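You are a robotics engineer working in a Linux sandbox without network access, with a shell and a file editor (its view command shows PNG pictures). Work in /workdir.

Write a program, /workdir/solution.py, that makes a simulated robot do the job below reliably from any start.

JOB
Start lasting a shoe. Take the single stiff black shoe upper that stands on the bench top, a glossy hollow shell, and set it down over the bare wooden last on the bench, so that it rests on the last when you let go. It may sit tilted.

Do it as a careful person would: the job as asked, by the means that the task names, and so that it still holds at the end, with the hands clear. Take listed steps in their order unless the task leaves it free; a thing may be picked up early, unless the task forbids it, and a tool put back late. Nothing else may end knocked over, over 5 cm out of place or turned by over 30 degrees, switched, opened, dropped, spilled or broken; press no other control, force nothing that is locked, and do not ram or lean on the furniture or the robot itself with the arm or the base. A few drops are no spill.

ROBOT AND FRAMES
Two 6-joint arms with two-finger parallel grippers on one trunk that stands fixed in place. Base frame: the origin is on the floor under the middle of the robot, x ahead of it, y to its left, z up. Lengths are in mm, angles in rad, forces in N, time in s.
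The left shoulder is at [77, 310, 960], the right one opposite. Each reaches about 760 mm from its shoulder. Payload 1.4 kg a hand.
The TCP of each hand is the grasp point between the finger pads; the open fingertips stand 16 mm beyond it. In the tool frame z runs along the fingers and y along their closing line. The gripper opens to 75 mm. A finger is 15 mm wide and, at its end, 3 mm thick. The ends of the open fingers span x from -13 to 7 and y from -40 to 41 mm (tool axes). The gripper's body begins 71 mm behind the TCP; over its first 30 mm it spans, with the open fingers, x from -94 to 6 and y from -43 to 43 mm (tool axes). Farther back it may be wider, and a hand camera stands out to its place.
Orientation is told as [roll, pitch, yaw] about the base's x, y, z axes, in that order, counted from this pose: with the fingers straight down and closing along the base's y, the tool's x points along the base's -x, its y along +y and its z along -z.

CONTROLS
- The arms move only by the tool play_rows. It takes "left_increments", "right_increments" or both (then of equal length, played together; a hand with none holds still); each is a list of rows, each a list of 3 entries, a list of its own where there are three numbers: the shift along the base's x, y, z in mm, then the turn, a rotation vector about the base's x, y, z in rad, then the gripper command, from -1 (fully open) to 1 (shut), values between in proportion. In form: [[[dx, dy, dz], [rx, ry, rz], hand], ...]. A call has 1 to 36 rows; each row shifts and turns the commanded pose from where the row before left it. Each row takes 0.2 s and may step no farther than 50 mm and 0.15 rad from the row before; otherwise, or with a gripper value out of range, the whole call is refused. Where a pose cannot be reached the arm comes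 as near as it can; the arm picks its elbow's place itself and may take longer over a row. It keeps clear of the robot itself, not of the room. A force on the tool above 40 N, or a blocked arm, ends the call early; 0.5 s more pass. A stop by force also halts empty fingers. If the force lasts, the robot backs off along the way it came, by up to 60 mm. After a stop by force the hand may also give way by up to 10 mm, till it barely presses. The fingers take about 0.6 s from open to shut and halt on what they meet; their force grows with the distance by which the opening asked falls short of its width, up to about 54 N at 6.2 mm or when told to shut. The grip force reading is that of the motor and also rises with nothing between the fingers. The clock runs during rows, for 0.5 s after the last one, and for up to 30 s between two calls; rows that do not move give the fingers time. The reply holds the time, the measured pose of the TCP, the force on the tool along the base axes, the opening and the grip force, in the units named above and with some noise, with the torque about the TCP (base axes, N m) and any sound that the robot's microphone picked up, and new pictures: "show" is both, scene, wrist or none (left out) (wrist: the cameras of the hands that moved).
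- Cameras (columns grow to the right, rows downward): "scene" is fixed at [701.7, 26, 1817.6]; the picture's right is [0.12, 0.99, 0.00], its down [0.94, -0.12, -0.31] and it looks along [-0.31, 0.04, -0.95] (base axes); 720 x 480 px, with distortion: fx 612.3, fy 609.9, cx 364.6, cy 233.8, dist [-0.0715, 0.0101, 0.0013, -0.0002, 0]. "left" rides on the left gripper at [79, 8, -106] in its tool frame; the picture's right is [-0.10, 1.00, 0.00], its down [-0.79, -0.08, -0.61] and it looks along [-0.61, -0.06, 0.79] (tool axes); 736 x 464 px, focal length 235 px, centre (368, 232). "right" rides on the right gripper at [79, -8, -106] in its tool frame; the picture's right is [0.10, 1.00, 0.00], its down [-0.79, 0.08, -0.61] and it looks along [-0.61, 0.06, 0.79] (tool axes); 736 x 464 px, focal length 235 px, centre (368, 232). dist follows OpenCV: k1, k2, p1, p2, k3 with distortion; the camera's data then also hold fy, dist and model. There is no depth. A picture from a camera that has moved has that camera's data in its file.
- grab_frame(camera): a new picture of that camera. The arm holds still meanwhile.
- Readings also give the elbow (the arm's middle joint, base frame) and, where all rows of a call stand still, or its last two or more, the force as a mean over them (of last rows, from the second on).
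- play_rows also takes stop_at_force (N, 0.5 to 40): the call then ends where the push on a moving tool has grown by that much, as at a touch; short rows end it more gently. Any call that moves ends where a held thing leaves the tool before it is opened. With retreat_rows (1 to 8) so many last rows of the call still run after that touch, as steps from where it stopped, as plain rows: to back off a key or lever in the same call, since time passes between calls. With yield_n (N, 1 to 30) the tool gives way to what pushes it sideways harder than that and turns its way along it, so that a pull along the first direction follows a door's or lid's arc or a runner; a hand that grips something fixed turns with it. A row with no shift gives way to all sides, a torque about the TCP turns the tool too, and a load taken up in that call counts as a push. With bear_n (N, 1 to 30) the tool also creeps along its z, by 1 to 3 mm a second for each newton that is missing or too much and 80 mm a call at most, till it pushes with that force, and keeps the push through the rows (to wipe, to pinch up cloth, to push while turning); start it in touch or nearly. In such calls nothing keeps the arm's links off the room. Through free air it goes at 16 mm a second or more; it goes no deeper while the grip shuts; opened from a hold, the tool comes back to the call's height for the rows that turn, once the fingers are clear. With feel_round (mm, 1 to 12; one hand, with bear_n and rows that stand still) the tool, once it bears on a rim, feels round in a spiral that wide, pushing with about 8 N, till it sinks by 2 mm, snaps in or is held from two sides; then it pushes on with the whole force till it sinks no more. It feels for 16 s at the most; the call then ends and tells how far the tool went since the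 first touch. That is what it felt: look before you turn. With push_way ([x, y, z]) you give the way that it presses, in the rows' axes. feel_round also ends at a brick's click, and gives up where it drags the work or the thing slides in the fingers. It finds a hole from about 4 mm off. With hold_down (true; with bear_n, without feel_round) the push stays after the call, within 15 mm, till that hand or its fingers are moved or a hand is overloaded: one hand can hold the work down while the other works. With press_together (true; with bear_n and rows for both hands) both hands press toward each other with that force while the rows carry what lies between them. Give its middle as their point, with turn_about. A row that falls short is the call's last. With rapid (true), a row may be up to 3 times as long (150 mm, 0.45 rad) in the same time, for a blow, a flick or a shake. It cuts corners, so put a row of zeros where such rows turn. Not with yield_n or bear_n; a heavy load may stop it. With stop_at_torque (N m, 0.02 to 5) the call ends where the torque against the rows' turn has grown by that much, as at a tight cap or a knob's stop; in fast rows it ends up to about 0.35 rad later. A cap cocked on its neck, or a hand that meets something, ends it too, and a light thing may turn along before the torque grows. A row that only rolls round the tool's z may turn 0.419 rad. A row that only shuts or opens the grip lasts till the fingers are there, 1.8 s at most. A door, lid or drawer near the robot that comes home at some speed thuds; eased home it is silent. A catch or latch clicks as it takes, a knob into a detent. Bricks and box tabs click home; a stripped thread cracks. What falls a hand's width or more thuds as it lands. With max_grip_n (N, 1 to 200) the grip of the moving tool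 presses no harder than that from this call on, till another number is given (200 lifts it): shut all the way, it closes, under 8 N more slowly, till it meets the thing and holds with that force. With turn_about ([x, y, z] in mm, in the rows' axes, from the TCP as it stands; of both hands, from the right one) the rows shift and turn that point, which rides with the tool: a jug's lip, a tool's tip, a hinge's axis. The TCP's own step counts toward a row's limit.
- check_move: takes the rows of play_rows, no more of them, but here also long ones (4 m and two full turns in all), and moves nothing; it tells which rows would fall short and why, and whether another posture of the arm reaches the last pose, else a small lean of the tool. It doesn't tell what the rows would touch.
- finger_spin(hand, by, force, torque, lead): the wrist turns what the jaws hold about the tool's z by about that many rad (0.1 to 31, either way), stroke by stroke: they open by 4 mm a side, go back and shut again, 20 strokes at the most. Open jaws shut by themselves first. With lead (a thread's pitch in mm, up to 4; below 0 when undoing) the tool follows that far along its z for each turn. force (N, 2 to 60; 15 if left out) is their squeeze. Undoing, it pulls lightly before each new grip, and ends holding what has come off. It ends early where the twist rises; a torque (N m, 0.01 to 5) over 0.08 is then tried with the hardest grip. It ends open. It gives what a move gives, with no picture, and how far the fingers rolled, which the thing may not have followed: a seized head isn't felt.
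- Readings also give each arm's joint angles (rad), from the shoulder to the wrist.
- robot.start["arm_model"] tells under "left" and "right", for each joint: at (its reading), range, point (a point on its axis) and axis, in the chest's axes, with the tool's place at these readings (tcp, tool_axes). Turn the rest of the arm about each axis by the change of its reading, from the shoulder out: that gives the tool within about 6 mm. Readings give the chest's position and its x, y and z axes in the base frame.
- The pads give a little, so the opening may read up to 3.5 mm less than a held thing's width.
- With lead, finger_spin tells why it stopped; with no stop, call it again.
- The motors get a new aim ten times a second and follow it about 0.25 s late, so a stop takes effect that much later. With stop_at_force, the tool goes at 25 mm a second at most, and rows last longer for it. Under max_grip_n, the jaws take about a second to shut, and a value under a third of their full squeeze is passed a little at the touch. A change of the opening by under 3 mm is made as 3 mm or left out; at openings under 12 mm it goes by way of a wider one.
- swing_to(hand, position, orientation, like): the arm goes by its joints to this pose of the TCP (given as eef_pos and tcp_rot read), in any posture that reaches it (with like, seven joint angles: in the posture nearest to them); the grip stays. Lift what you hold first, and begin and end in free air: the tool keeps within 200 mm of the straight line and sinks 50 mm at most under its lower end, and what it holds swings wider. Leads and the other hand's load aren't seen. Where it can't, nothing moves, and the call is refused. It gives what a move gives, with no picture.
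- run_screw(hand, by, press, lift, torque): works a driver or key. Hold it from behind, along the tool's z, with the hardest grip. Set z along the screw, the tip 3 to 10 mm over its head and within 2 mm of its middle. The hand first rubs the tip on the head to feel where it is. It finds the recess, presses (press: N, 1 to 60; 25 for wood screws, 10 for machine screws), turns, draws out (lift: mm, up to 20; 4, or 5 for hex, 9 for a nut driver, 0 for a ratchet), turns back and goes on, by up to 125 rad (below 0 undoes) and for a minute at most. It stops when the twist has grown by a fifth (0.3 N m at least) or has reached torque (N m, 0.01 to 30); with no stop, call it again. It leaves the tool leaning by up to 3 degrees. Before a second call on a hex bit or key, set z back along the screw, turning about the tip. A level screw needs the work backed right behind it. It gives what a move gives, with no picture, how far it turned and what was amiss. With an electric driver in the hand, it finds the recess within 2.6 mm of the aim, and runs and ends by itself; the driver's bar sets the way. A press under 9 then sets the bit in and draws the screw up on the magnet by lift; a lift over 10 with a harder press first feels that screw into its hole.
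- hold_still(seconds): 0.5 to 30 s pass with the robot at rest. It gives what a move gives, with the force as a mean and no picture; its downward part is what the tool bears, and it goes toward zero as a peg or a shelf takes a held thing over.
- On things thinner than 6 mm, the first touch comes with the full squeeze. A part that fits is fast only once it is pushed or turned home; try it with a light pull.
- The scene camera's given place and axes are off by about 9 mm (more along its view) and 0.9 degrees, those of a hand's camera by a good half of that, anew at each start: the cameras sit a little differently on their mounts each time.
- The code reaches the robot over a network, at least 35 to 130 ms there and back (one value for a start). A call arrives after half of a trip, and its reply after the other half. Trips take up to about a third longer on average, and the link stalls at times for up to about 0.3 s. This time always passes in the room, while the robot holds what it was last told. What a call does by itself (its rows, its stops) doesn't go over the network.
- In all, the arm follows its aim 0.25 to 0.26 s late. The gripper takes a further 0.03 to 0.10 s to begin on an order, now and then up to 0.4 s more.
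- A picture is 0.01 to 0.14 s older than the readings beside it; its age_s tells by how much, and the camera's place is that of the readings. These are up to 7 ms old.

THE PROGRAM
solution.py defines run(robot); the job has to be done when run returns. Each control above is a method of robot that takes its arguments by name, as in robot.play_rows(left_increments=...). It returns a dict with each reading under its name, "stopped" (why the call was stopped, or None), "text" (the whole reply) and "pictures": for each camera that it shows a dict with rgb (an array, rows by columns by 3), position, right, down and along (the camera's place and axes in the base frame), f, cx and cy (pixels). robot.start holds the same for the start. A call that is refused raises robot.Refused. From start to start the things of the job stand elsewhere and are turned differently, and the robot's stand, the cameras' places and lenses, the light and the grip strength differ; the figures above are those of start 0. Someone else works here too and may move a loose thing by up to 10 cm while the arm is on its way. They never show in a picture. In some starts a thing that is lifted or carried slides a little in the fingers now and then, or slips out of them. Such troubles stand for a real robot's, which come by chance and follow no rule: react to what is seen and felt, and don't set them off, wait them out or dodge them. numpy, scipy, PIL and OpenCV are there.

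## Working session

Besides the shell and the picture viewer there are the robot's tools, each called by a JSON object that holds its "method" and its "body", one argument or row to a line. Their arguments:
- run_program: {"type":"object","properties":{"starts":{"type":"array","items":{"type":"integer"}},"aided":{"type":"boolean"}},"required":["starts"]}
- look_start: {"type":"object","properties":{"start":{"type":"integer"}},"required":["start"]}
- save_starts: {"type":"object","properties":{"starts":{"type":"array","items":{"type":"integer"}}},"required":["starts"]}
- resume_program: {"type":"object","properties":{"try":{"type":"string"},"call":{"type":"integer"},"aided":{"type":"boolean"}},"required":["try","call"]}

Start 0 reads:
time_s: 0.0
left_eef_pos: [270.4, 456.5, 1020.4]
left_tcp_rot: [0.011, 0.002, 0.002]
left_force: [0.6, -0.4, -0.3]
left_ft_torque: [0.0, -0.03, 0.01]
left_grip_width: 75.1
left_grasp_force: 0.1
left_joint angles: [-0.546, 0.108, 0.0, 1.552, 1.478, 1.581, -0.543]
left_elbow: [101.0, 324.9, 1222.0]
right_eef_pos: [257.1, -93.2, 1022.5]
right_tcp_rot: [0.0, -0.007, 0.002]
right_force: [-1.0, 0.1, 0.0]
right_ft_torque: [-0.01, 0.0, 0.01]
right_grip_width: 75.1
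right_grasp_force: 0.1
right_joint angles: [0.71, 0.183, 0.0, 1.456, 1.499, 1.574, 0.709]
right_elbow: [111.1, -255.9, 1219.9]
chest position: [-0.1, 0.1, 960.0]
chest axes: [[1.0, -0.0002, 0.0], [0.0002, 1.0, 0.0], [0.0, 0.0, 1.0]]
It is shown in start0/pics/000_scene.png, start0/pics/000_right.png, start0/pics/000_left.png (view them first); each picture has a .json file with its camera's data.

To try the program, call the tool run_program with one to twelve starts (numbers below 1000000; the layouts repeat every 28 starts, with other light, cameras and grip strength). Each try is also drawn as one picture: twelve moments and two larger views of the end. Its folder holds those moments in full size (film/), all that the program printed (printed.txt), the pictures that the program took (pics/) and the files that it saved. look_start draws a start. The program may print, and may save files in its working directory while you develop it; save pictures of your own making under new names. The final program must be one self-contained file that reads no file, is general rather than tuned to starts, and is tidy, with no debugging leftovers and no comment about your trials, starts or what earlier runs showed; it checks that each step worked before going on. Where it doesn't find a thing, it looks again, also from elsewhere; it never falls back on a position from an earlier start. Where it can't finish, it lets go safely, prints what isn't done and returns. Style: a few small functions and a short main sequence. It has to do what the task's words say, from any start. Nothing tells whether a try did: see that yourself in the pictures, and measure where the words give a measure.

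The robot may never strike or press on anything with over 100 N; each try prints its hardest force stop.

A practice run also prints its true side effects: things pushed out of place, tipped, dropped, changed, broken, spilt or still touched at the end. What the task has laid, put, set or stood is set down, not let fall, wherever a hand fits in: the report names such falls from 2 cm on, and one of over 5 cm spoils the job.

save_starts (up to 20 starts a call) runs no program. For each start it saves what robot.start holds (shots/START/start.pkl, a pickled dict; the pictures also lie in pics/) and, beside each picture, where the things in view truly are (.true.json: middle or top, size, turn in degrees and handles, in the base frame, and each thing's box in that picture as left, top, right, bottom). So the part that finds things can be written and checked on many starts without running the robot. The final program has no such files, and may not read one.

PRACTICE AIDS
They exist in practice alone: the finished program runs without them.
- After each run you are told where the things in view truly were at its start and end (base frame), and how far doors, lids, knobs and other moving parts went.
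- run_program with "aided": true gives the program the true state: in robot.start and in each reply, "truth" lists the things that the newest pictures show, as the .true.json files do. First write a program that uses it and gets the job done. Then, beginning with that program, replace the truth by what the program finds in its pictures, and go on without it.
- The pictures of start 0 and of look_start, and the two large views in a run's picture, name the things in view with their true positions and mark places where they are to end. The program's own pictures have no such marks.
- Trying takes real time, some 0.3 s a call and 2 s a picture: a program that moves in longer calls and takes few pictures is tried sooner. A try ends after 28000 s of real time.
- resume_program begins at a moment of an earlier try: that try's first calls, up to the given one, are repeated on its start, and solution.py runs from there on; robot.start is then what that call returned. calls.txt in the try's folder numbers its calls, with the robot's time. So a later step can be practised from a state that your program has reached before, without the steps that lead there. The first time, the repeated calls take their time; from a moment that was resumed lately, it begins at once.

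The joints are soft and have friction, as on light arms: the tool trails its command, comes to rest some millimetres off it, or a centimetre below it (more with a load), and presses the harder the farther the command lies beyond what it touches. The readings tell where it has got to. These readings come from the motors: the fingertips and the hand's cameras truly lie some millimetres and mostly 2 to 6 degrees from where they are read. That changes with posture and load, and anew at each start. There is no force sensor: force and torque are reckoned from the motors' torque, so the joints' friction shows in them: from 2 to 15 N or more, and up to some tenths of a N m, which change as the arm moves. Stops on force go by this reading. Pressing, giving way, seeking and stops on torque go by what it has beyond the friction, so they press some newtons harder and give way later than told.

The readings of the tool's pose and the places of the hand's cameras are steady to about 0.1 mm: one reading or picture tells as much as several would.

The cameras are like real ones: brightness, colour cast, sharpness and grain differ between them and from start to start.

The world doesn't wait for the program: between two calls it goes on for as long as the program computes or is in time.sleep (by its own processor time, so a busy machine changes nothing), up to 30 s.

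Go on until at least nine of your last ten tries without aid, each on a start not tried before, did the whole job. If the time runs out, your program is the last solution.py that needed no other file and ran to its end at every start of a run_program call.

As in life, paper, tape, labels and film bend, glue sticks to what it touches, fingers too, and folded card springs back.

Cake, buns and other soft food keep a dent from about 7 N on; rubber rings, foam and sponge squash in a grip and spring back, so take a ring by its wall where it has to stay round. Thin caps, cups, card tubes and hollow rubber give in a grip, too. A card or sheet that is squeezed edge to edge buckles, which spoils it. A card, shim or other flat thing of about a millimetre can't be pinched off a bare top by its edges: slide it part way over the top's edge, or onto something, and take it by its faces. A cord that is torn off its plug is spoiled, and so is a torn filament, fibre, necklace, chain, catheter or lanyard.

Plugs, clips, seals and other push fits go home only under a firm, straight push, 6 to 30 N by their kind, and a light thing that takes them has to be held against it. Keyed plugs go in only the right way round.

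```bash
cd /workdir; ls -laR . | head -50; cat start0/pics/*.json; nproc; free -g; python3 -c "import numpy, scipy, cv2; print(numpy.__version__, scipy.__version__, cv2.__version__)"; pip list 2>/dev/null
```

```text
.:
total 16
drwxr-xr-x  4 agent agent 4096 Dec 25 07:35 .
drwxr-xr-x 22 root  root  4096 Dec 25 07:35 ..
drwxr-xr-x  2 agent agent 4096 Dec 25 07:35 pics
drwxr-xr-x  3 agent agent 4096 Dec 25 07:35 start0

./pics:
total 8
drwxr-xr-x 2 agent agent 4096 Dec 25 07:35 .
drwxr-xr-x 4 agent agent 4096 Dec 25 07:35 ..

./start0:
total 12
drwxr-xr-x 3 agent agent 4096 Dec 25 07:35 .
drwxr-xr-x 4 agent agent 4096 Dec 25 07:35 ..
drwxr-xr-x 2 agent agent 4096 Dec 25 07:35 pics

./start0/pics:
total 1380
drwxr-xr-x 2 agent agent   4096 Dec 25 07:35 .
drwxr-xr-x 3 agent agent   4096 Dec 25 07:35 ..
-rw-r--r-- 1 agent agent    197 Jan  1  1970 000_left.json
-rw-r--r-- 1 agent agent 440216 Jan  1  1970 000_left.png
-rw-r--r-- 1 agent agent    192 Jan  1  1970 000_right.json
-rw-r--r-- 1 agent agent 468386 Jan  1  1970 000_right.png
-rw-r--r-- 1 agent agent    271 Jan  1  1970 000_scene.json
-rw-r--r-- 1 agent agent 475803 Jan  1  1970 000_scene.png
{"position": [191.0, 462.8, 1127.5], "right": [0.0956, 0.9953, 0.0112], "down": [0.7886, -0.0825, 0.6093], "along": [0.6074, -0.0494, -0.7928], "f": 235.1, "cx": 368.0, "cy": 232.0, "age_s": 0.046}{"position": [176.4, -101.8, 1128.1], "right": [-0.099, 0.9951, -0.0], "down": [0.7836, 0.078, 0.6164], "along": [0.6134, 0.061, -0.7875], "f": 235.1, "cx": 368.0, "cy": 232.0, "age_s": 0.035}{"position": [701.7, 26.0, 1817.6], "right": [0.1221, 0.9925, 0.0], "down": [0.944, -0.1161, -0.3088], "along": [-0.3065, 0.0377, -0.9511], "f": 612.3, "cx": 364.6, "cy": 233.8, "fy": 609.9, "dist": [-0.0715, 0.0101, 0.0013, -0.0002, 0], "model":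 "radial", "age_s": 0.03}2
               total        used        free      shared  buff/cache   available
Mem:               3           0           3           0           0           3
Swap:              0           0           0
2.3.5 1.16.1 4.12.0
```

View /workdir/start0/pics/000_scene.png

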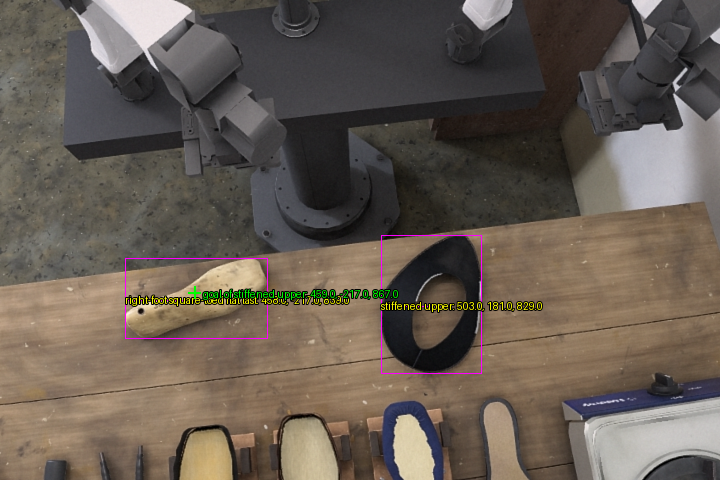

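View /workdir/start0/pics/000_right.png

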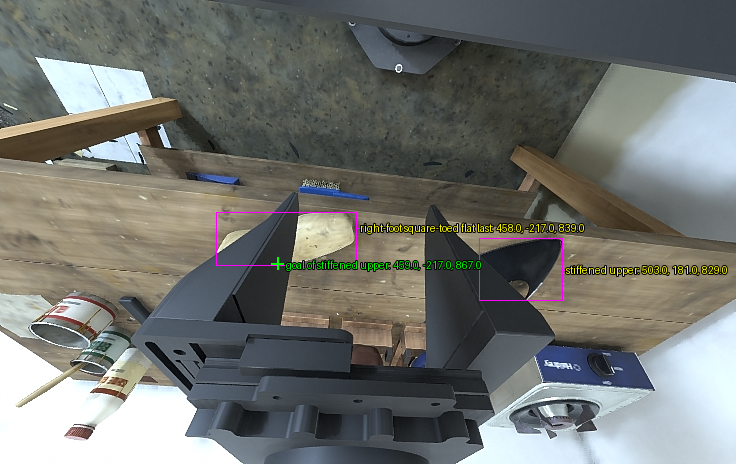

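View /workdir/start0/pics/000_left.png

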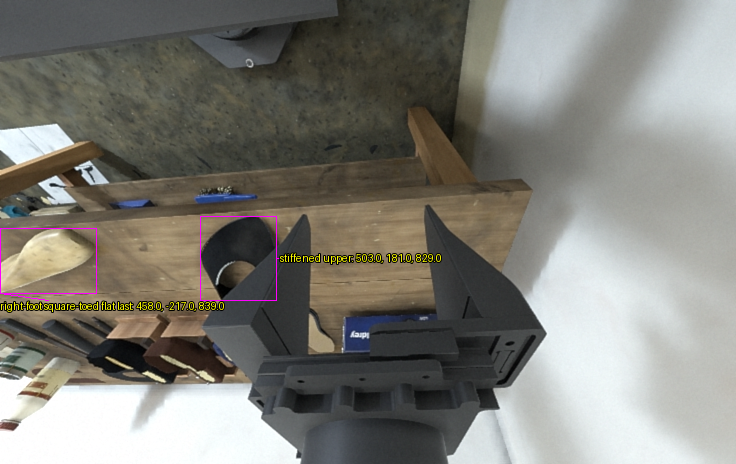

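{"method": "save_starts", "body": {
  "starts": [0,1,2,3,4,5,6,7,8,9,10,11,12,13,14,15,16,17,18,19]
}}

```text
shots/0: start.pkl, pics/000_scene.true.json, pics/000_right.true.json, pics/000_left.true.json
shots/1: start.pkl, pics/000_scene.true.json, pics/000_right.true.json, pics/000_left.true.json
shots/2: start.pkl, pics/000_scene.true.json, pics/000_right.true.json, pics/000_left.true.json
shots/3: start.pkl, pics/000_scene.true.json, pics/000_right.true.json, pics/000_left.true.json
shots/4: start.pkl, pics/000_scene.true.json, pics/000_right.true.json, pics/000_left.true.json
shots/5: start.pkl, pics/000_scene.true.json, pics/000_right.true.json, pics/000_left.true.json
shots/6: start.pkl, pics/000_scene.true.json, pics/000_right.true.json, pics/000_left.true.json
shots/7: start.pkl, pics/000_scene.true.json, pics/000_right.true.json, pics/000_left.true.json
shots/8: start.pkl, pics/000_scene.true.json, pics/000_right.true.json, pics/000_left.true.json
shots/9: start.pkl, pics/000_scene.true.json, pics/000_right.true.json, pics/000_left.true.json
shots/10: start.pkl, pics/000_scene.true.json, pics/000_right.true.json, pics/000_left.true.json
shots/11: start.pkl, pics/000_scene.true.json, pics/000_right.true.json, pics/000_left.true.json
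shots/12: start.pkl, pics/000_scene.true.json, pics/000_right.true.json, pics/000_left.true.json
shots/13: start.pkl, pics/000_scene.true.json, pics/000_right.true.json, pics/000_left.true.json
shots/14: start.pkl, pics/000_scene.true.json, pics/000_right.true.json, pics/000_left.true.json
shots/15: start.pkl, pics/000_scene.true.json, pics/000_right.true.json, pics/000_left.true.json
shots/16: start.pkl, pics/000_scene.true.json, pics/000_right.true.json, pics/000_left.true.json
shots/17: start.pkl, pics/000_scene.true.json, pics/000_right.true.json, pics/000_left.true.json
shots/18: start.pkl, pics/000_scene.true.json, pics/000_right.true.json, pics/000_left.true.json
shots/19: start.pkl, pics/000_scene.true.json, pics/000_right.true.json, pics/000_left.true.json
```

```bash
cd /workdir; ls -R shots/0; cat shots/0/pics/000_scene.true.json; echo; python3 -c "
import pickle
d=pickle.load(open('shots/0/start.pkl','rb'))
for k,v in d.items():
    if k=='pictures':
        for c,p in v.items(): print(c,{a:(b if a!='rgb' else b.shape) for a,b in p.items()})
    else: print(k,':',v)
"
python3 -c "
import json
for i in range(20):
    d=json.load(open(f'/workdir/shots/{i}/pics/000_scene.true.json'))
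    print(i,d)
"
```

```text
shots/0:
pics
start.pkl

shots/0/pics:
000_left.json
000_left.png
000_left.true.json
000_right.json
000_right.png
000_right.true.json
000_scene.json
000_scene.png
000_scene.true.json
{"time_s": 0.0, "things": [{"name": "stiffened upper", "centre": [503.0, 181.0, 829.0], "size": [245.0, 162.0, 58.0], "yaw": 149.0, "tilt": 0, "foot_top_z": [800.0, 858.0], "box": [381, 235, 481, 373]}, {"name": "right-foot square-toed flat last", "centre": [458.0, -217.0, 839.0], "size": [234.0, 81.0, 78.0], "yaw": 107.0, "tilt": 0, "foot_top_z": [800.0, 878.0], "box": [125, 258, 267, 338]}]}
stopped : None
text : time_s: 0.0
left_eef_pos: [270.4, 456.5, 1020.4]
left_tcp_rot: [0.011, 0.002, 0.002]
left_force: [0.6, -0.4, -0.3]
left_ft_torque: [0.0, -0.03, 0.01]
left_grip_width: 75.1
left_grasp_force: 0.1
left_joint angles: [-0.546, 0.108, 0.0, 1.552, 1.478, 1.581, -0.543]
left_elbow: [101.0, 324.9, 1222.0]
right_eef_pos: [257.1, -93.2, 1022.5]
right_tcp_rot: [0.0, -0.007, 0.002]
right_force: [-1.0, 0.1, 0.0]
right_ft_torque: [-0.01, 0.0, 0.01]
right_grip_width: 75.1
right_grasp_force: 0.1
right_joint angles: [0.71, 0.183, 0.0, 1.456, 1.499, 1.574, 0.709]
right_elbow: [111.1, -255.9, 1219.9]
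chest position: [-0.1, 0.1, 960.0]
chest axes: [[1.0, -0.0002, 0.0], [0.0002, 1.0, 0.0], [0.0, 0.0, 1.0]]
time_s : 0.0
left_eef_pos : [270.4, 456.5, 1020.4]
left_tcp_rot : [0.011, 0.002, 0.002]
left_force : [0.6, -0.4, -0.3]
left_ft_torque : [0.0, -0.03, 0.01]
left_grip_width : 75.1
left_grasp_force : 0.1
left_joint angles : [-0.546, 0.108, 0.0, 1.552, 1.478, 1.581, -0.543]
left_elbow : [101.0, 324.9, 1222.0]
right_eef_pos : [257.1, -93.2, 1022.5]
right_tcp_rot : [0.0, -0.007, 0.002]
right_force : [-1.0, 0.1, 0.0]
right_ft_torque : [-0.01, 0.0, 0.01]
right_grip_width : 75.1
right_grasp_force : 0.1
right_joint angles : [0.71, 0.183, 0.0, 1.456, 1.499, 1.574, 0.709]
right_elbow : [111.1, -255.9, 1219.9]
chest position : [-0.1, 0.1, 960.0]
chest axes : [[1.0, -0.0002, 0.0], [0.0002, 1.0, 0.0], [0.0, 0.0, 1.0]]
scene {'position': array([ 701.7,   26. , 1817.6]), 'right': array([0.1221, 0.9925, 0.    ]), 'down': array([ 0.944 , -0.1161, -0.3088]), 'along': array([-0.3065,  0.0377, -0.9511]), 'f': 612.3, 'cx': 364.6, 'cy': 233.8, 'fy': 609.9, 'dist': array([-0.0715,  0.0101,  0.0013, -0.0002,  0.    ]), 'model': 'radial', 'age_s': 0.03, 'rgb': (480, 720, 3)}
right {'position': array([ 176.4, -101.8, 1128.1]), 'right': array([-0.099 ,  0.9951, -0.    ]), 'down': array([0.7836, 0.078 , 0.6164]), 'along': array([ 0.6134,  0.061 , -0.7875]), 'f': 235.1, 'cx': 368.0, 'cy': 232.0, 'age_s': 0.035, 'rgb': (464, 736, 3)}
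left {'position': array([ 191. ,  462.8, 1127.5]), 'right': array([0.0956, 0.9953, 0.0112]), 'down': array([ 0.7886, -0.0825,  0.6093]), 'along': array([ 0.6074, -0.0494, -0.7928]), 'f': 235.1, 'cx': 368.0, 'cy': 232.0, 'age_s': 0.046, 'rgb': (464, 736, 3)}
arm_model : {'left': {'at': [-0.54611, 0.10786, 0.0, 1.55142, 1.47794, 1.58109, -0.5435], 'range': [[-2.58309, 3.01942], [-1.53589, 2.05949], [0.0, 0.0], [0.03491, 3.05433], [-1.53589, 1.53589], [0.03491, 3.10669], [-2.05949, 2.05949]], 'point': [[60.0, 300.0, -40.9], [77.1, 310.4, 0.0], [77.1, 310.4, 0.0], [101.4, 325.1, 262.5], [314.5, 454.6, 300.6], [348.5, 475.3, 226.8], [314.7, 455.2, 191.3]], 'axis': [[0.0, 0.0, -1.0], [-0.5193, 0.8546, 0.0], [0.0, 0.0, 0.0], [-0.5193, 0.8546, 0.0], [-0.5193, 0.8546, 0.0], [0.8546, 0.5193, 0.0043], [0.0017, -0.0111, 0.9999]], 'slides': [False, False, False, False, False, False, False], 'tcp': [270.4, 456.5, 60.4], 'tool_axes': [[-1.0, -0.0026, 0.0016], [-0.0026, 0.9999, 0.0111], [-0.0017, 0.0111, -0.9999]]}, 'right': {'at': [0.71087, 0.18274, 0.0, 1.45526, 1.49854, 1.57446, 0.70843], 'range': [[-2.58309, 3.01942], [-1.53589, 2.05949], [0.0, 0.0], [0.03491, 3.05433], [-1.53589, 1.53589], [0.03491, 3.10669], [-2.05949, 2.05949]], 'point': [[60.0, -300.0, -40.9], [75.1, -286.9, 0.0], [75.1, -286.9, 0.0], [111.5, -255.6, 259.6], [299.8, -93.5, 303.0], [330.0, -67.5, 229.2], [300.3, -93.3, 193.7]], 'axis': [[0.0, 0.0, 1.0], [-0.6524, 0.7578, 0.0], [0.0, 0.0, 0.0], [-0.6524, 0.7578, 0.0], [-0.6524, 0.7578, 0.0], [-0.7578, -0.6524, -0.005], [0.0062, 0.0004, -1.0]], 'slides': [False, False, False, False, False, False, False], 'tcp': [257.1, -93.3, 62.4], 'tool_axes': [[-1.0, -0.0024, -0.0062], [-0.0024, 1.0, 0.0004], [0.0062, 0.0004, -1.0]]}}
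0 {'time_s': 0.0, 'things': [{'name': 'stiffened upper', 'centre': [503.0, 181.0, 829.0], 'size': [245.0, 162.0, 58.0], 'yaw': 149.0, 'tilt': 0, 'foot_top_z': [800.0, 858.0], 'box': [381, 235, 481, 373]}, {'name': 'right-foot square-toed flat last', 'centre': [458.0, -217.0, 839.0], 'size': [234.0, 81.0, 78.0], 'yaw': 107.0, 'tilt': 0, 'foot_top_z': [800.0, 878.0], 'box': [125, 258, 267, 338]}]}
1 {'time_s': 0.0, 'things': [{'name': 'stiffened upper', 'centre': [547.0, 130.0, 829.0], 'size': [245.0, 162.0, 58.0], 'yaw': 58.0, 'tilt': 0, 'foot_top_z': [800.0, 858.0], 'box': [364, 180, 440, 274]}, {'name': 'right-foot square-toed flat last', 'centre': [563.0, -179.0, 839.0], 'size': [234.0, 81.0, 78.0], 'yaw': -112.0, 'tilt': 0, 'foot_top_z': [800.0, 878.0], 'box': [389, 304, 441, 407]}]}
2 {'time_s': 0.0, 'things': [{'name': 'stiffened upper', 'centre': [502.0, 130.0, 829.0], 'size': [245.0, 162.0, 58.0], 'yaw': -7.0, 'tilt': 1, 'foot_top_z': [798.0, 860.0], 'box': [265, 296, 378, 372]}, {'name': 'right-foot square-toed flat last', 'centre': [455.0, -223.0, 839.0], 'size': [234.0, 81.0, 78.0], 'yaw': 108.0, 'tilt': 0, 'foot_top_z': [800.0, 878.0], 'box': [294, 144, 353, 235]}]}
3 {'time_s': 0.0, 'things': [{'name': 'stiffened upper', 'centre': [530.0, 177.0, 829.0], 'size': [245.0, 162.0, 58.0], 'yaw': 114.0, 'tilt': 0, 'foot_top_z': [800.0, 858.0], 'box': [367, 161, 502, 275]}, {'name': 'right-foot square-toed flat last', 'centre': [546.0, -48.0, 839.0], 'size': [234.0, 81.0, 78.0], 'yaw': -178.0, 'tilt': 0, 'foot_top_z': [800.0, 878.0], 'box': [442, 279, 577, 380]}]}
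4 {'time_s': 0.0, 'things': [{'name': 'stiffened upper', 'centre': [491.0, 91.0, 829.0], 'size': [245.0, 162.0, 58.0], 'yaw': 12.0, 'tilt': 1, 'foot_top_z': [799.0, 859.0], 'box': [335, 282, 446, 421]}, {'name': 'right-foot square-toed flat last', 'centre': [493.0, -157.0, 839.0], 'size': [234.0, 81.0, 78.0], 'yaw': 35.0, 'tilt': 0, 'foot_top_z': [800.0, 878.0], 'box': [252, 184, 305, 325]}, {'name': 'lasting margin', 'centre': [721.0, -198.0, 900.0], 'corners': [[790.0, -238.0, 898.0], [790.0, -169.0, 898.0], [672.0, -169.0, 894.0], [672.0, -222.0, 914.0]], 'top_z': 917.0, 'own_corners': [[790.0, -170.0, 887.0], [672.0, -169.0, 914.0], [672.0, -222.0, 914.0], [790.0, -238.0, 887.0]], 'lies_open': 0.44, 'box': [97, 295, 186, 377]}, {'name': 'lasting margin', 'centre': [721.0, -52.0, 901.0], 'corners': [[790.0, -81.0, 898.0], [790.0, -12.0, 898.0], [672.0, -28.0, 915.0], [672.0, -81.0, 895.0]], 'top_z': 917.0, 'own_corners': [[790.0, -13.0, 887.0], [672.0, -28.0, 915.0], [672.0, -81.0, 916.0], [790.0, -81.0, 887.0]], 'lies_open': 0.49, 'box': [164, 361, 248, 454]}]}
5 {'time_s': 0.0, 'things': [{'name': 'stiffened upper', 'centre': [458.0, 269.0, 829.0], 'size': [245.0, 162.0, 58.0], 'yaw': -176.0, 'tilt': 0, 'foot_top_z': [800.0, 858.0], 'box': [414, 198, 512, 307]}, {'name': 'right-foot square-toed flat last', 'centre': [460.0, -139.0, 839.0], 'size': [234.0, 81.0, 78.0], 'yaw': 73.0, 'tilt': 0, 'foot_top_z': [800.0, 878.0], 'box': [207, 323, 334, 377]}, {'name': 'lasting margin', 'centre': [671.0, -148.0, 900.0], 'corners': [[740.0, -188.0, 898.0], [740.0, -119.0, 898.0], [622.0, -119.0, 894.0], [622.0, -172.0, 914.0]], 'top_z': 917.0, 'own_corners': [[740.0, -120.0, 887.0], [622.0, -119.0, 914.0], [622.0, -172.0, 914.0], [740.0, -188.0, 887.0]], 'lies_open': 0.44, 'box':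 [288, 429, 352, 490]}, {'name': 'lasting margin', 'centre': [671.0, -2.0, 901.0], 'corners': [[740.0, -31.0, 898.0], [740.0, 38.0, 898.0], [622.0, 22.0, 915.0], [622.0, -31.0, 895.0]], 'top_z': 917.0, 'own_corners': [[740.0, 37.0, 887.0], [622.0, 22.0, 915.0], [622.0, -31.0, 916.0], [740.0, -31.0, 887.0]], 'lies_open': 0.49, 'box': [363, 387, 434, 467]}, {'name': 'bench stove knob', 'centre': [650.0, 558.0, 858.0], 'handles': [[641.0, 558.0, 861.0]], 'moves': 'turns', 'axis': [-0.96, 0.0, 0.29], 'pivot': [659.0, 558.0, 855.0], 'now': 0.0, 'shut_open': [0.0, 150.0], 'box': [625, 247, 654, 267]}]}
6 {'time_s': 0.0, 'things': [{'name': 'stiffened upper', 'centre': [522.0, 44.0, 829.0], 'size': [245.0, 162.0, 58.0], 'yaw': 106.0, 'tilt': 0, 'foot_top_z': [800.0, 858.0], 'box': [362, 225, 434, 326]}, {'name': 'right-foot square-toed flat last', 'centre': [482.0, -233.0, 839.0], 'size': [234.0, 81.0, 78.0], 'yaw': -79.0, 'tilt': 0, 'foot_top_z': [800.0, 878.0], 'box': [282, 307, 343, 406]}, {'name': 'lasting margin', 'centre': [721.0, -198.0, 900.0], 'corners': [[790.0, -238.0, 898.0], [790.0, -169.0, 898.0], [672.0, -169.0, 894.0], [672.0, -222.0, 914.0]], 'top_z': 917.0, 'own_corners': [[790.0, -170.0, 887.0], [672.0, -169.0, 914.0], [672.0, -222.0, 914.0], [790.0, -238.0, 887.0]], 'lies_open': 0.44, 'box': [384, 392, 445, 456]}]}
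7 {'time_s': 0.0, 'things': [{'name': 'stiffened upper', 'centre': [557.0, 26.0, 829.0], 'size': [245.0, 162.0, 58.0], 'yaw': 97.0, 'tilt': 0, 'foot_top_z': [800.0, 858.0], 'box': [252, 277, 362, 425]}, {'name': 'right-foot square-toed flat last', 'centre': [528.0, -277.0, 839.0], 'size': [234.0, 81.0, 78.0], 'yaw': 138.0, 'tilt': 0, 'foot_top_z': [800.0, 878.0], 'box': [226, 133, 354, 215]}]}
8 {'time_s': 0.0, 'things': [{'name': 'stiffened upper', 'centre': [514.0, 211.0, 829.0], 'size': [245.0, 162.0, 58.0], 'yaw': 126.0, 'tilt': 0, 'foot_top_z': [800.0, 858.0], 'box': [373, 176, 441, 269]}, {'name': 'right-foot square-toed flat last', 'centre': [508.0, -149.0, 839.0], 'size': [234.0, 81.0, 78.0], 'yaw': -131.0, 'tilt': 0, 'foot_top_z': [800.0, 878.0], 'box': [303, 324, 391, 385]}]}
9 {'time_s': 0.0, 'things': [{'name': 'stiffened upper', 'centre': [552.0, 44.0, 829.0], 'size': [245.0, 162.0, 58.0], 'yaw': -107.0, 'tilt': 0, 'foot_top_z': [800.0, 858.0], 'box': [313, 243, 452, 336]}, {'name': 'right-foot square-toed flat last', 'centre': [546.0, -302.0, 839.0], 'size': [234.0, 81.0, 78.0], 'yaw': 42.0, 'tilt': 0, 'foot_top_z': [800.0, 878.0], 'box': [128, 289, 253, 378]}]}
10 {'time_s': 0.0, 'things': [{'name': 'stiffened upper', 'centre': [499.0, 238.0, 829.0], 'size': [245.0, 162.0, 58.0], 'yaw': -120.0, 'tilt': 0, 'foot_top_z': [800.0, 858.0], 'box': [359, 133, 433, 224]}, {'name': 'right-foot square-toed flat last', 'centre': [471.0, -174.0, 839.0], 'size': [234.0, 81.0, 78.0], 'yaw': 129.0, 'tilt': 0, 'foot_top_z': [800.0, 878.0], 'box': [339, 311, 416, 401]}]}
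11 {'time_s': 0.0, 'things': [{'name': 'stiffened upper', 'centre': [500.0, 160.0, 829.0], 'size': [245.0, 162.0, 58.0], 'yaw': 13.0, 'tilt': 0, 'foot_top_z': [799.0, 859.0], 'box': [339, 205, 438, 323]}, {'name': 'right-foot square-toed flat last', 'centre': [526.0, -158.0, 839.0], 'size': [234.0, 81.0, 78.0], 'yaw': -142.0, 'tilt': 0, 'foot_top_z': [800.0, 878.0], 'box': [184, 293, 298, 375]}]}
12 {'time_s': 0.0, 'things': [{'name': 'stiffened upper', 'centre': [553.0, 145.0, 829.0], 'size': [245.0, 162.0, 58.0], 'yaw': 77.0, 'tilt': 0, 'foot_top_z': [800.0, 858.0], 'box': [391, 169, 472, 285]}, {'name': 'right-foot square-toed flat last', 'centre': [518.0, -128.0, 839.0], 'size': [234.0, 81.0, 78.0], 'yaw': 103.0, 'tilt': 0, 'foot_top_z': [800.0, 878.0], 'box': [401, 302, 467, 415]}]}
13 {'time_s': 0.0, 'things': [{'name': 'stiffened upper', 'centre': [499.0, 121.0, 829.0], 'size': [245.0, 162.0, 58.0], 'yaw': -131.0, 'tilt': 0, 'foot_top_z': [800.0, 858.0], 'box': [260, 285, 371, 429]}, {'name': 'right-foot square-toed flat last', 'centre': [501.0, -200.0, 839.0], 'size': [234.0, 81.0, 78.0], 'yaw': -4.0, 'tilt': 0, 'foot_top_z': [800.0, 878.0], 'box': [219, 145, 351, 201]}, {'name': 'lasting margin', 'centre': [721.0, -148.0, 900.0], 'corners': [[790.0, -188.0, 898.0], [790.0, -119.0, 898.0], [672.0, -119.0, 894.0], [672.0, -172.0, 914.0]], 'top_z': 917.0, 'own_corners': [[790.0, -120.0, 887.0], [672.0, -119.0, 914.0], [672.0, -172.0, 914.0], [790.0, -188.0, 887.0]], 'lies_open': 0.44, 'box': [106, 176, 186, 234]}]}
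14 {'time_s': 0.0, 'things': [{'name': 'stiffened upper', 'centre': [548.0, 146.0, 829.0], 'size': [245.0, 162.0, 58.0], 'yaw': -5.0, 'tilt': 1, 'foot_top_z': [797.0, 860.0], 'box': [221, 235, 331, 359]}, {'name': 'right-foot square-toed flat last', 'centre': [578.0, -142.0, 839.0], 'size': [234.0, 81.0, 78.0], 'yaw': 129.0, 'tilt': 0, 'foot_top_z': [800.0, 878.0], 'box': [356, 117, 406, 246]}]}
15 {'time_s': 0.0, 'things': [{'name': 'stiffened upper', 'centre': [452.0, 156.0, 829.0], 'size': [245.0, 162.0, 58.0], 'yaw': 121.0, 'tilt': 0, 'foot_top_z': [800.0, 858.0], 'box': [254, 305, 379, 417]}, {'name': 'right-foot square-toed flat last', 'centre': [443.0, -204.0, 839.0], 'size': [234.0, 81.0, 78.0], 'yaw': -97.0, 'tilt': 0, 'foot_top_z': [800.0, 878.0], 'box': [245, 137, 292, 244]}, {'name': 'bench stove knob', 'centre': [650.0, 558.0, 858.0], 'handles': [[641.0, 558.0, 861.0]], 'moves': 'turns', 'axis': [-0.96, 0.0, 0.29], 'pivot': [659.0, 558.0, 855.0], 'now': 0.0, 'shut_open': [0.0, 150.0]}, {'name': 'lasting margin', 'centre': [671.0, -148.0, 900.0], 'corners': [[740.0, -188.0, 898.0], [740.0, -119.0, 898.0], [622.0, -119.0, 894.0], [622.0, -172.0, 914.0]], 'top_z': 917.0, 'own_corners': [[740.0, -120.0, 887.0], [622.0, -119.0, 914.0], [622.0, -172.0, 914.0], [740.0, -187.0, 887.0]], 'lies_open': 0.44, 'box': [104, 203, 180, 259]}, {'name': 'lasting margin', 'centre': [671.0, -2.0, 901.0], 'corners': [[740.0, -31.0, 898.0], [740.0, 38.0, 898.0], [622.0, 22.0, 915.0], [622.0, -31.0, 895.0]], 'top_z': 917.0, 'own_corners': [[740.0, 37.0, 887.0], [622.0, 22.0, 915.0], [622.0, -31.0, 916.0], [740.0, -30.0, 887.0]], 'lies_open': 0.49, 'box': [119, 275, 199, 344]}]}
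16 {'time_s': 0.0, 'things': [{'name': 'stiffened upper', 'centre': [560.0, 295.0, 829.0], 'size': [245.0, 162.0, 58.0], 'yaw': 96.0, 'tilt': 0, 'foot_top_z': [800.0, 858.0], 'box': [439, 230, 537, 312]}, {'name': 'right-foot square-toed flat last', 'centre': [482.0, -158.0, 839.0], 'size': [234.0, 81.0, 78.0], 'yaw': -150.0, 'tilt': 0, 'foot_top_z': [800.0, 878.0], 'box': [244, 276, 337, 349]}]}
17 {'time_s': 0.0, 'things': [{'name': 'stiffened upper', 'centre': [465.0, 171.0, 829.0], 'size': [245.0, 162.0, 58.0], 'yaw': -16.0, 'tilt': 0, 'foot_top_z': [800.0, 858.0], 'box': [282, 283, 395, 360]}, {'name': 'right-foot square-toed flat last', 'centre': [447.0, -105.0, 839.0], 'size': [234.0, 81.0, 78.0], 'yaw': -22.0, 'tilt': 0, 'foot_top_z': [800.0, 878.0], 'box': [262, 191, 364, 225]}, {'name': 'lasting margin', 'centre': [671.0, -148.0, 900.0], 'corners': [[740.0, -188.0, 898.0], [740.0, -119.0, 898.0], [622.0, -119.0, 894.0], [622.0, -172.0, 914.0]], 'top_z': 917.0, 'own_corners': [[740.0, -120.0, 887.0], [622.0, -119.0, 914.0], [622.0, -172.0, 914.0], [740.0, -188.0, 887.0]], 'lies_open': 0.44, 'box': [174, 181, 234, 225]}, {'name': 'lasting margin', 'centre': [671.0, -2.0, 901.0], 'corners': [[740.0, -31.0, 898.0], [740.0, 38.0, 898.0], [622.0, 22.0, 915.0], [622.0, -31.0, 895.0]], 'top_z': 917.0, 'own_corners': [[740.0, 37.0, 887.0], [622.0, 22.0, 915.0], [622.0, -31.0, 916.0], [740.0, -31.0, 887.0]], 'lies_open': 0.49, 'box': [186, 240, 248, 290]}, {'name': 'bench stove knob', 'centre': [650.0, 558.0, 858.0], 'handles': [[641.0, 558.0, 861.0]], 'moves': 'turns', 'axis': [-0.96, 0.0, 0.29], 'pivot': [659.0, 558.0, 855.0], 'now': 0.0, 'shut_open': [0.0, 150.0]}]}
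18 {'time_s': 0.0, 'things': [{'name': 'stiffened upper', 'centre': [456.0, 55.0, 829.0], 'size': [245.0, 162.0, 58.0], 'yaw': 124.0, 'tilt': 0, 'foot_top_z': [800.0, 858.0], 'box': [282, 193, 365, 293]}, {'name': 'right-foot square-toed flat last', 'centre': [469.0, -208.0, 839.0], 'size': [234.0, 81.0, 78.0], 'yaw': 24.0, 'tilt': 0, 'foot_top_z': [800.0, 878.0], 'box': [378, 157, 469, 231]}, {'name': 'lasting margin', 'centre': [671.0, -148.0, 900.0], 'corners': [[740.0, -188.0, 898.0], [740.0, -119.0, 898.0], [622.0, -119.0, 894.0], [622.0, -172.0, 914.0]], 'top_z': 917.0, 'own_corners': [[740.0, -120.0, 887.0], [622.0, -119.0, 914.0], [622.0, -172.0, 914.0], [740.0, -188.0, 887.0]], 'lies_open': 0.44, 'box': [338, 81, 383, 139]}, {'name': 'lasting margin', 'centre': [671.0, -2.0, 901.0], 'corners': [[740.0, -31.0, 898.0], [740.0, 38.0, 898.0], [622.0, 22.0, 915.0], [622.0, -31.0, 895.0]], 'top_z': 917.0, 'own_corners': [[740.0, 37.0, 887.0], [622.0, 22.0, 915.0], [622.0, -31.0, 916.0], [740.0, -31.0, 887.0]], 'lies_open': 0.49, 'box': [273, 108, 325, 164]}]}
19 {'time_s': 0.0, 'things': [{'name': 'stiffened upper', 'centre': [514.0, 255.0, 829.0], 'size': [245.0, 162.0, 58.0], 'yaw': -170.0, 'tilt': 0, 'foot_top_z': [800.0, 858.0], 'box': [230, 286, 344, 358]}, {'name': 'right-foot square-toed flat last', 'centre': [470.0, -165.0, 839.0], 'size': [234.0, 81.0, 78.0], 'yaw': -101.0, 'tilt': 0, 'foot_top_z': [800.0, 878.0], 'box': [332, 125, 389, 207]}]}
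```

```bash
cd /workdir; mkdir -p dev; cat > dev/mont.py <<'E'
import pickle, numpy as np, cv2, sys
def mont(ims, cols, path, scale=1.0):
    ims=[cv2.resize(i,None,fx=scale,fy=scale,interpolation=cv2.INTER_AREA if scale<1 else cv2.INTER_CUBIC) if scale!=1 else i for i in ims]
    h=max(i.shape[0] for i in ims); w=max(i.shape[1] for i in ims)
    rows=(len(ims)+cols-1)//cols
    M=np.zeros((rows*h,cols*w,3),np.uint8)
    for k,i in enumerate(ims):
        M[(k//cols)*h:(k//cols)*h+i.shape[0],(k%cols)*w:(k%cols)*w+i.shape[1]]=i
    cv2.imwrite(path,M[...,::-1])
def load(i): return pickle.load(open(f'/workdir/shots/{i}/start.pkl','rb'))
E
cd dev; python3 -c "
from mont import *
for a in (0,1):
    ims=[]
    for i in range(1+a*9,10+a*9):
        im=load(i)['pictures']['scene']['rgb'].copy(); cv2.putText(im,str(i),(10,40),0,1.2,(255,255,0),2); ims.append(im)
    mont(ims,3,f'm{a}.png',0.85)
for i in range(20):
    d=load(i);p=d['pictures']['scene']; print(i,p['position'],p['along'],p['f'],d['left_eef_pos'],d['right_eef_pos'],d['chest position'])
"
```

```text
0 [ 701.7   26.  1817.6] [-0.3065  0.0377 -0.9511] 612.3 [270.4, 456.5, 1020.4] [257.1, -93.2, 1022.5] [-0.1, 0.1, 960.0]
1 [ 457.1  -66.9 1853.6] [ 0.0014  0.1618 -0.9868] 447.5 [269.9, 452.8, 1020.5] [295.8, -162.6, 1025.0] [-0.0, 0.1, 959.9]
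2 [ 481.5  487.6 2130.8] [-0.0637 -0.4046 -0.9123] 612.3 [277.8, 441.4, 1022.6] [248.4, -114.4, 1022.4] [-0.0, 0.0, 959.9]
3 [ 352.    64.5 1791.6] [ 0.0745  0.1258 -0.9892] 612.3 [242.6, 485.5, 1021.9] [258.1, -84.6, 1022.5] [0.1, 0.0, 960.1]
4 [ 530.5   73.2 1836.8] [-0.1591 -0.1539 -0.9752] 612.3 [272.6, 447.1, 1019.9] [303.0, -141.3, 1022.4] [-0.0, -0.1, 960.0]
5 [ 571.4    5.3 1823. ] [-0.2038  0.1157 -0.9722] 518.6 [238.5, 489.3, 1021.3] [258.1, -91.3, 1022.4] [0.1, -0.0, 960.0]
6 [ 494.1  -75.1 1843.2] [-0.0932  0.1187 -0.9885] 436.8 [289.4, 421.7, 1019.5] [291.6, -160.1, 1022.6] [0.1, -0.1, 960.1]
7 [ 524.1  158.8 1806.9] [-0.0787 -0.2818 -0.9562] 612.3 [305.6, 297.8, 1023.3] [313.3, -239.1, 1022.4] [-0.1, -0.0, 959.9]
8 [ 497.6  -15.  1844.4] [-0.057   0.1423 -0.9882] 413.0 [251.5, 472.0, 1020.0] [259.5, -82.4, 1022.7] [0.0, -0.2, 960.0]
9 [ 552.3  -10.2 1892.6] [-0.0897  0.0226 -0.9957] 612.5 [294.3, 414.7, 1020.0] [317.3, -233.8, 1022.4] [0.1, 0.0, 960.0]
10 [ 419.9  -51.6 1844.7] [-0.0033  0.1577 -0.9875] 440.1 [249.2, 474.3, 1019.2] [260.8, -83.1, 1022.7] [-0.1, -0.2, 960.0]
11 [ 552.8   64.6 1855.1] [-0.1208  0.0422 -0.9918] 544.7 [261.6, 462.2, 1020.7] [251.6, -103.9, 1022.7] [-0.2, 0.1, 960.0]
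12 [ 402.5   25.6 1833.2] [ 0.0145  0.1054 -0.9943] 492.0 [260.2, 463.3, 1019.4] [252.6, -102.4, 1022.2] [-0.2, 0.1, 960.0]
13 [ 482.3  319.7 1808.3] [-0.0812 -0.3546 -0.9315] 613.7 [274.1, 445.4, 1020.9] [286.8, -168.2, 1022.3] [0.1, 0.0, 960.1]
14 [ 184.5  207.1 1817. ] [ 0.3229 -0.2534 -0.9119] 612.3 [263.7, 464.5, 1020.9] [256.3, -94.9, 1023.0] [0.1, -0.0, 960.0]
15 [ 464.3  349.2 1795.9] [-0.1372 -0.3737 -0.9174] 569.9 [270.9, 449.4, 1020.8] [252.9, -100.7, 1022.4] [0.1, -0.1, 960.1]
16 [ 674.7  -61.9 2169.2] [-0.2212  0.0965 -0.9705] 612.3 [237.6, 485.7, 1021.7] [266.0, -54.7, 1021.8] [-0.1, 0.1, 960.1]
17 [ 517.5  479.8 2117. ] [-0.1136 -0.3637 -0.9246] 612.3 [250.8, 478.8, 1020.8] [259.7, -86.3, 1022.1] [-0.0, 0.2, 959.9]
18 [ 154.2  109.  2121.3] [ 0.2164 -0.0993 -0.9712] 612.3 [306.1, 298.1, 1023.2] [317.0, -234.9, 1022.7] [0.1, 0.1, 960.0]
19 [ 257.7  548.5 2103.5] [ 0.1122 -0.3933 -0.9125] 612.3 [245.5, 478.0, 1019.8] [262.2, -70.8, 1021.7] [0.0, 0.1, 960.0]
```

View /workdir/dev/m0.png

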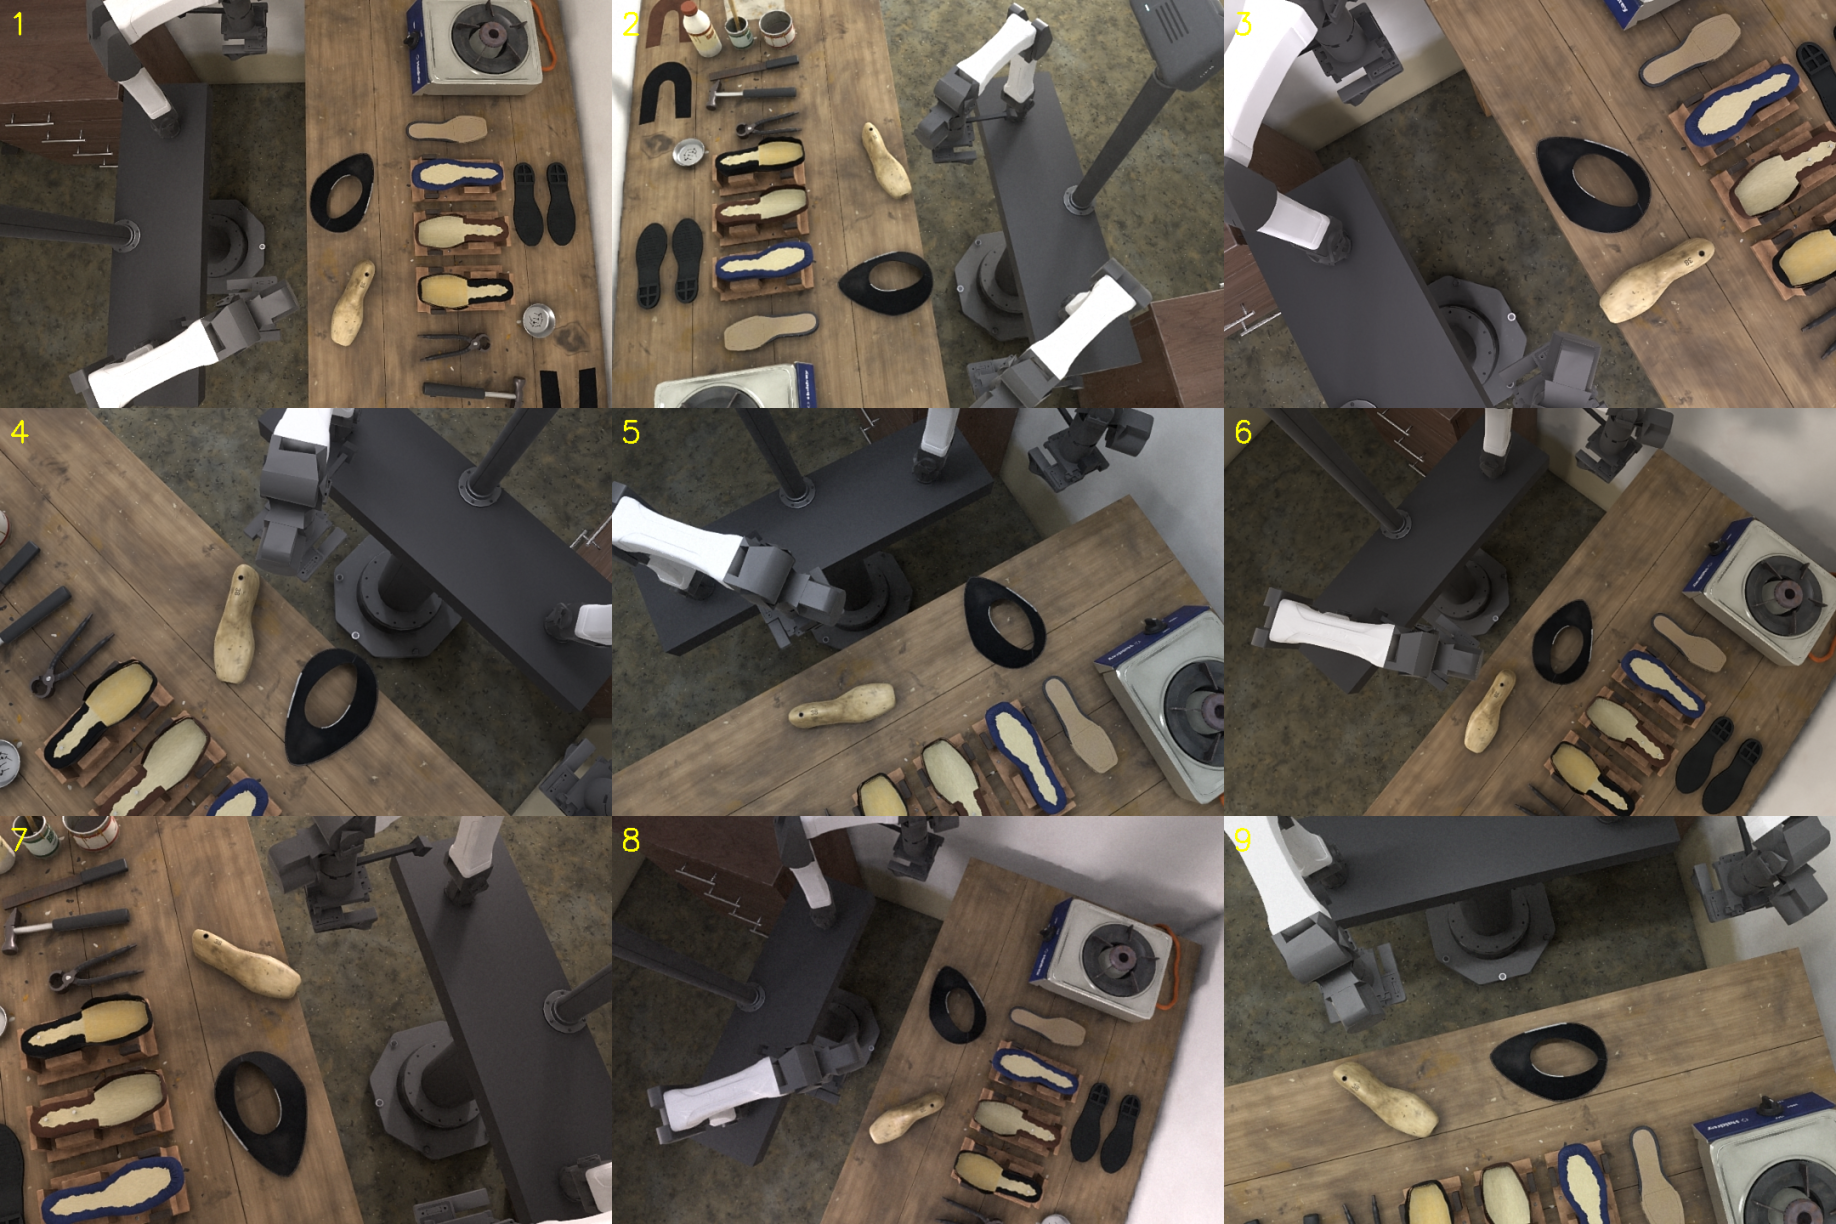

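View /workdir/dev/m1.png

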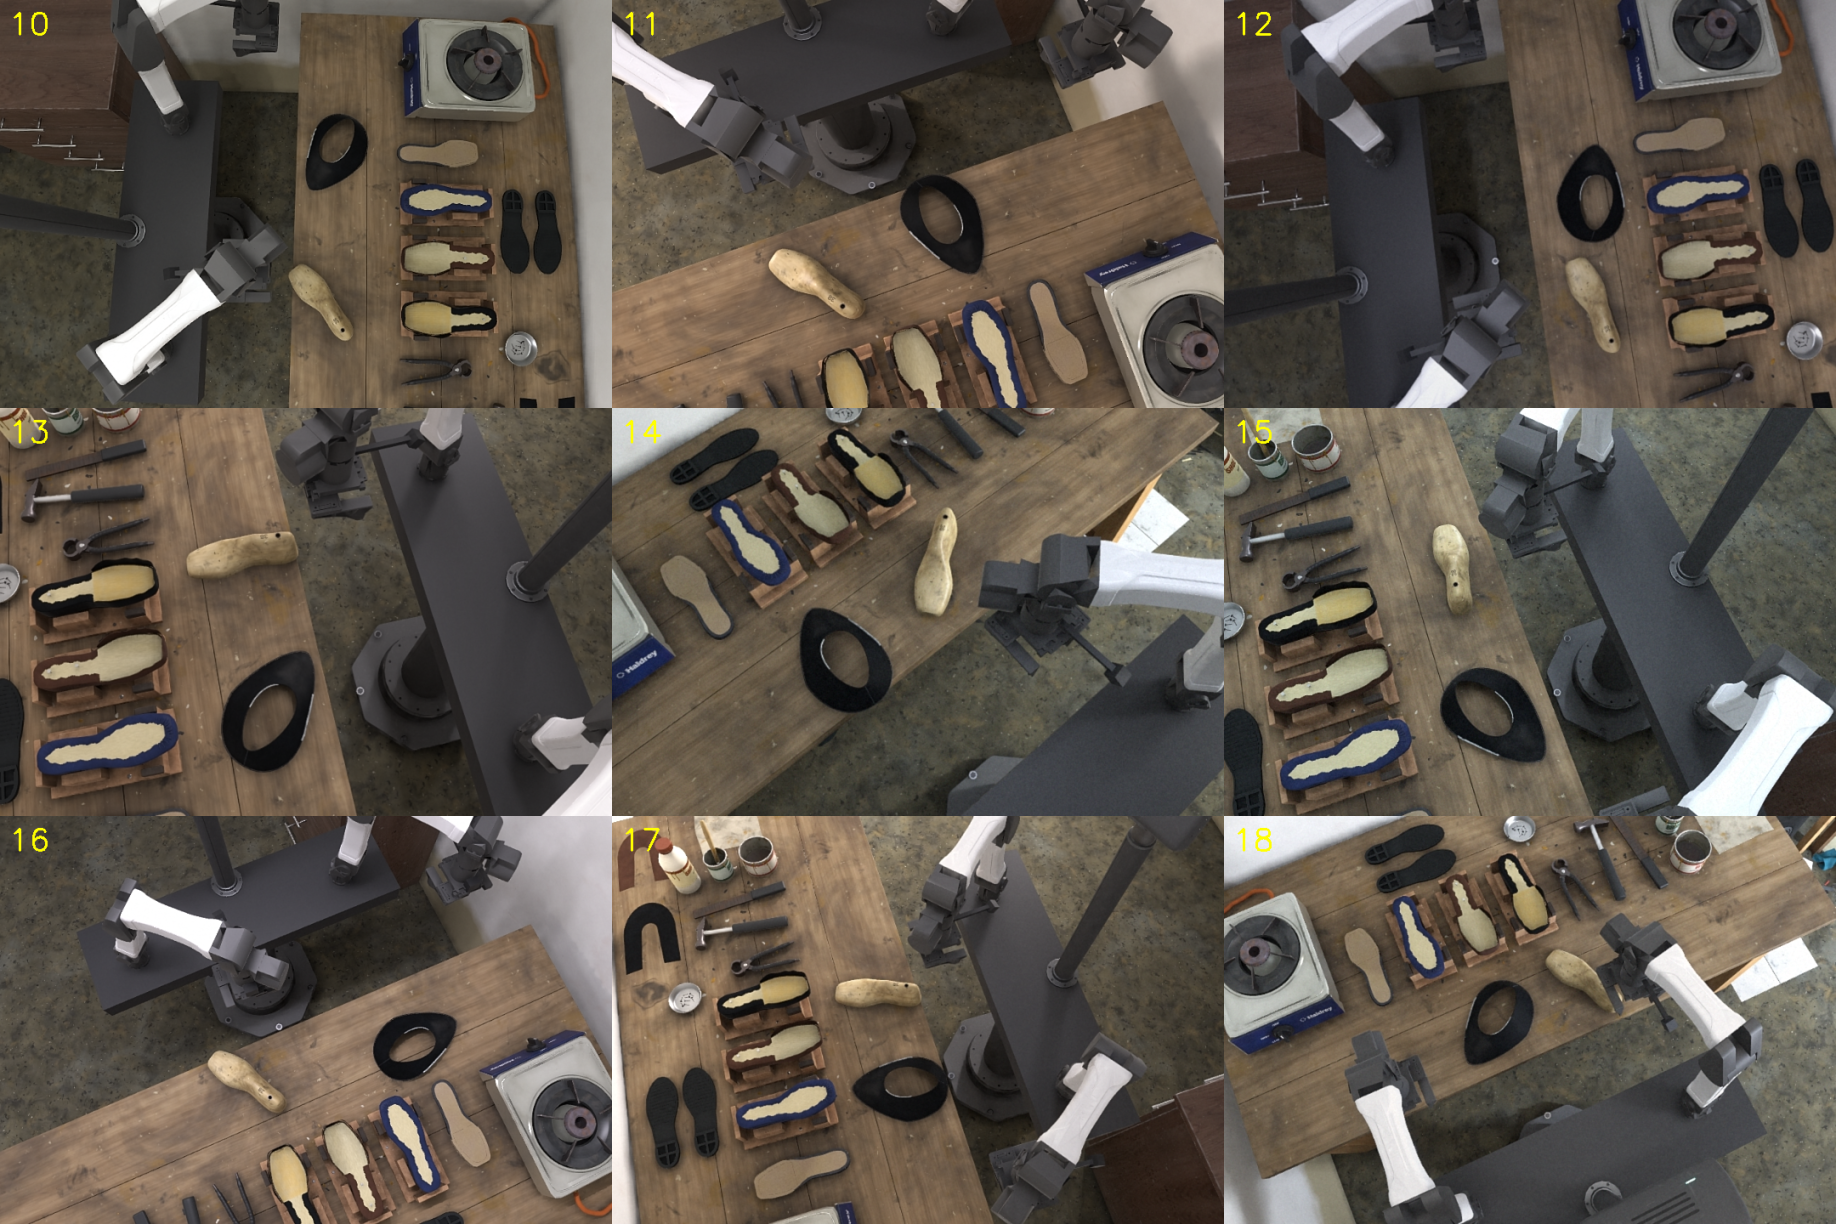

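```bash
cd /workdir/dev; python3 -c "
from mont import *
import json
for nm,k in (('up',0),('la',1)):
  ims=[]
  for i in (0,2,3,4,7,9,13,14,15,17,19,11):
    im=load(i)['pictures']['scene']['rgb']
    t=json.load(open(f'/workdir/shots/{i}/pics/000_scene.true.json'))['things'][k]
    b=t['box'];cx=(b[0]+b[2])//2;cy=(b[1]+b[3])//2
    c=cv2.getRectSubPix(im,(170,170),(cx,cy))
    if k==0: c=(255*(c/255.)**0.5).astype(np.uint8)
    c=cv2.resize(c,None,fx=2.6,fy=2.6,interpolation=cv2.INTER_CUBIC)
    cv2.putText(c,f'{i} yaw{t[\"yaw\"]}',(10,30),0,0.8,(255,255,0),2); ims.append(c)
  mont(ims,4,f'{nm}.png')
"
```

```text
(no output)
```

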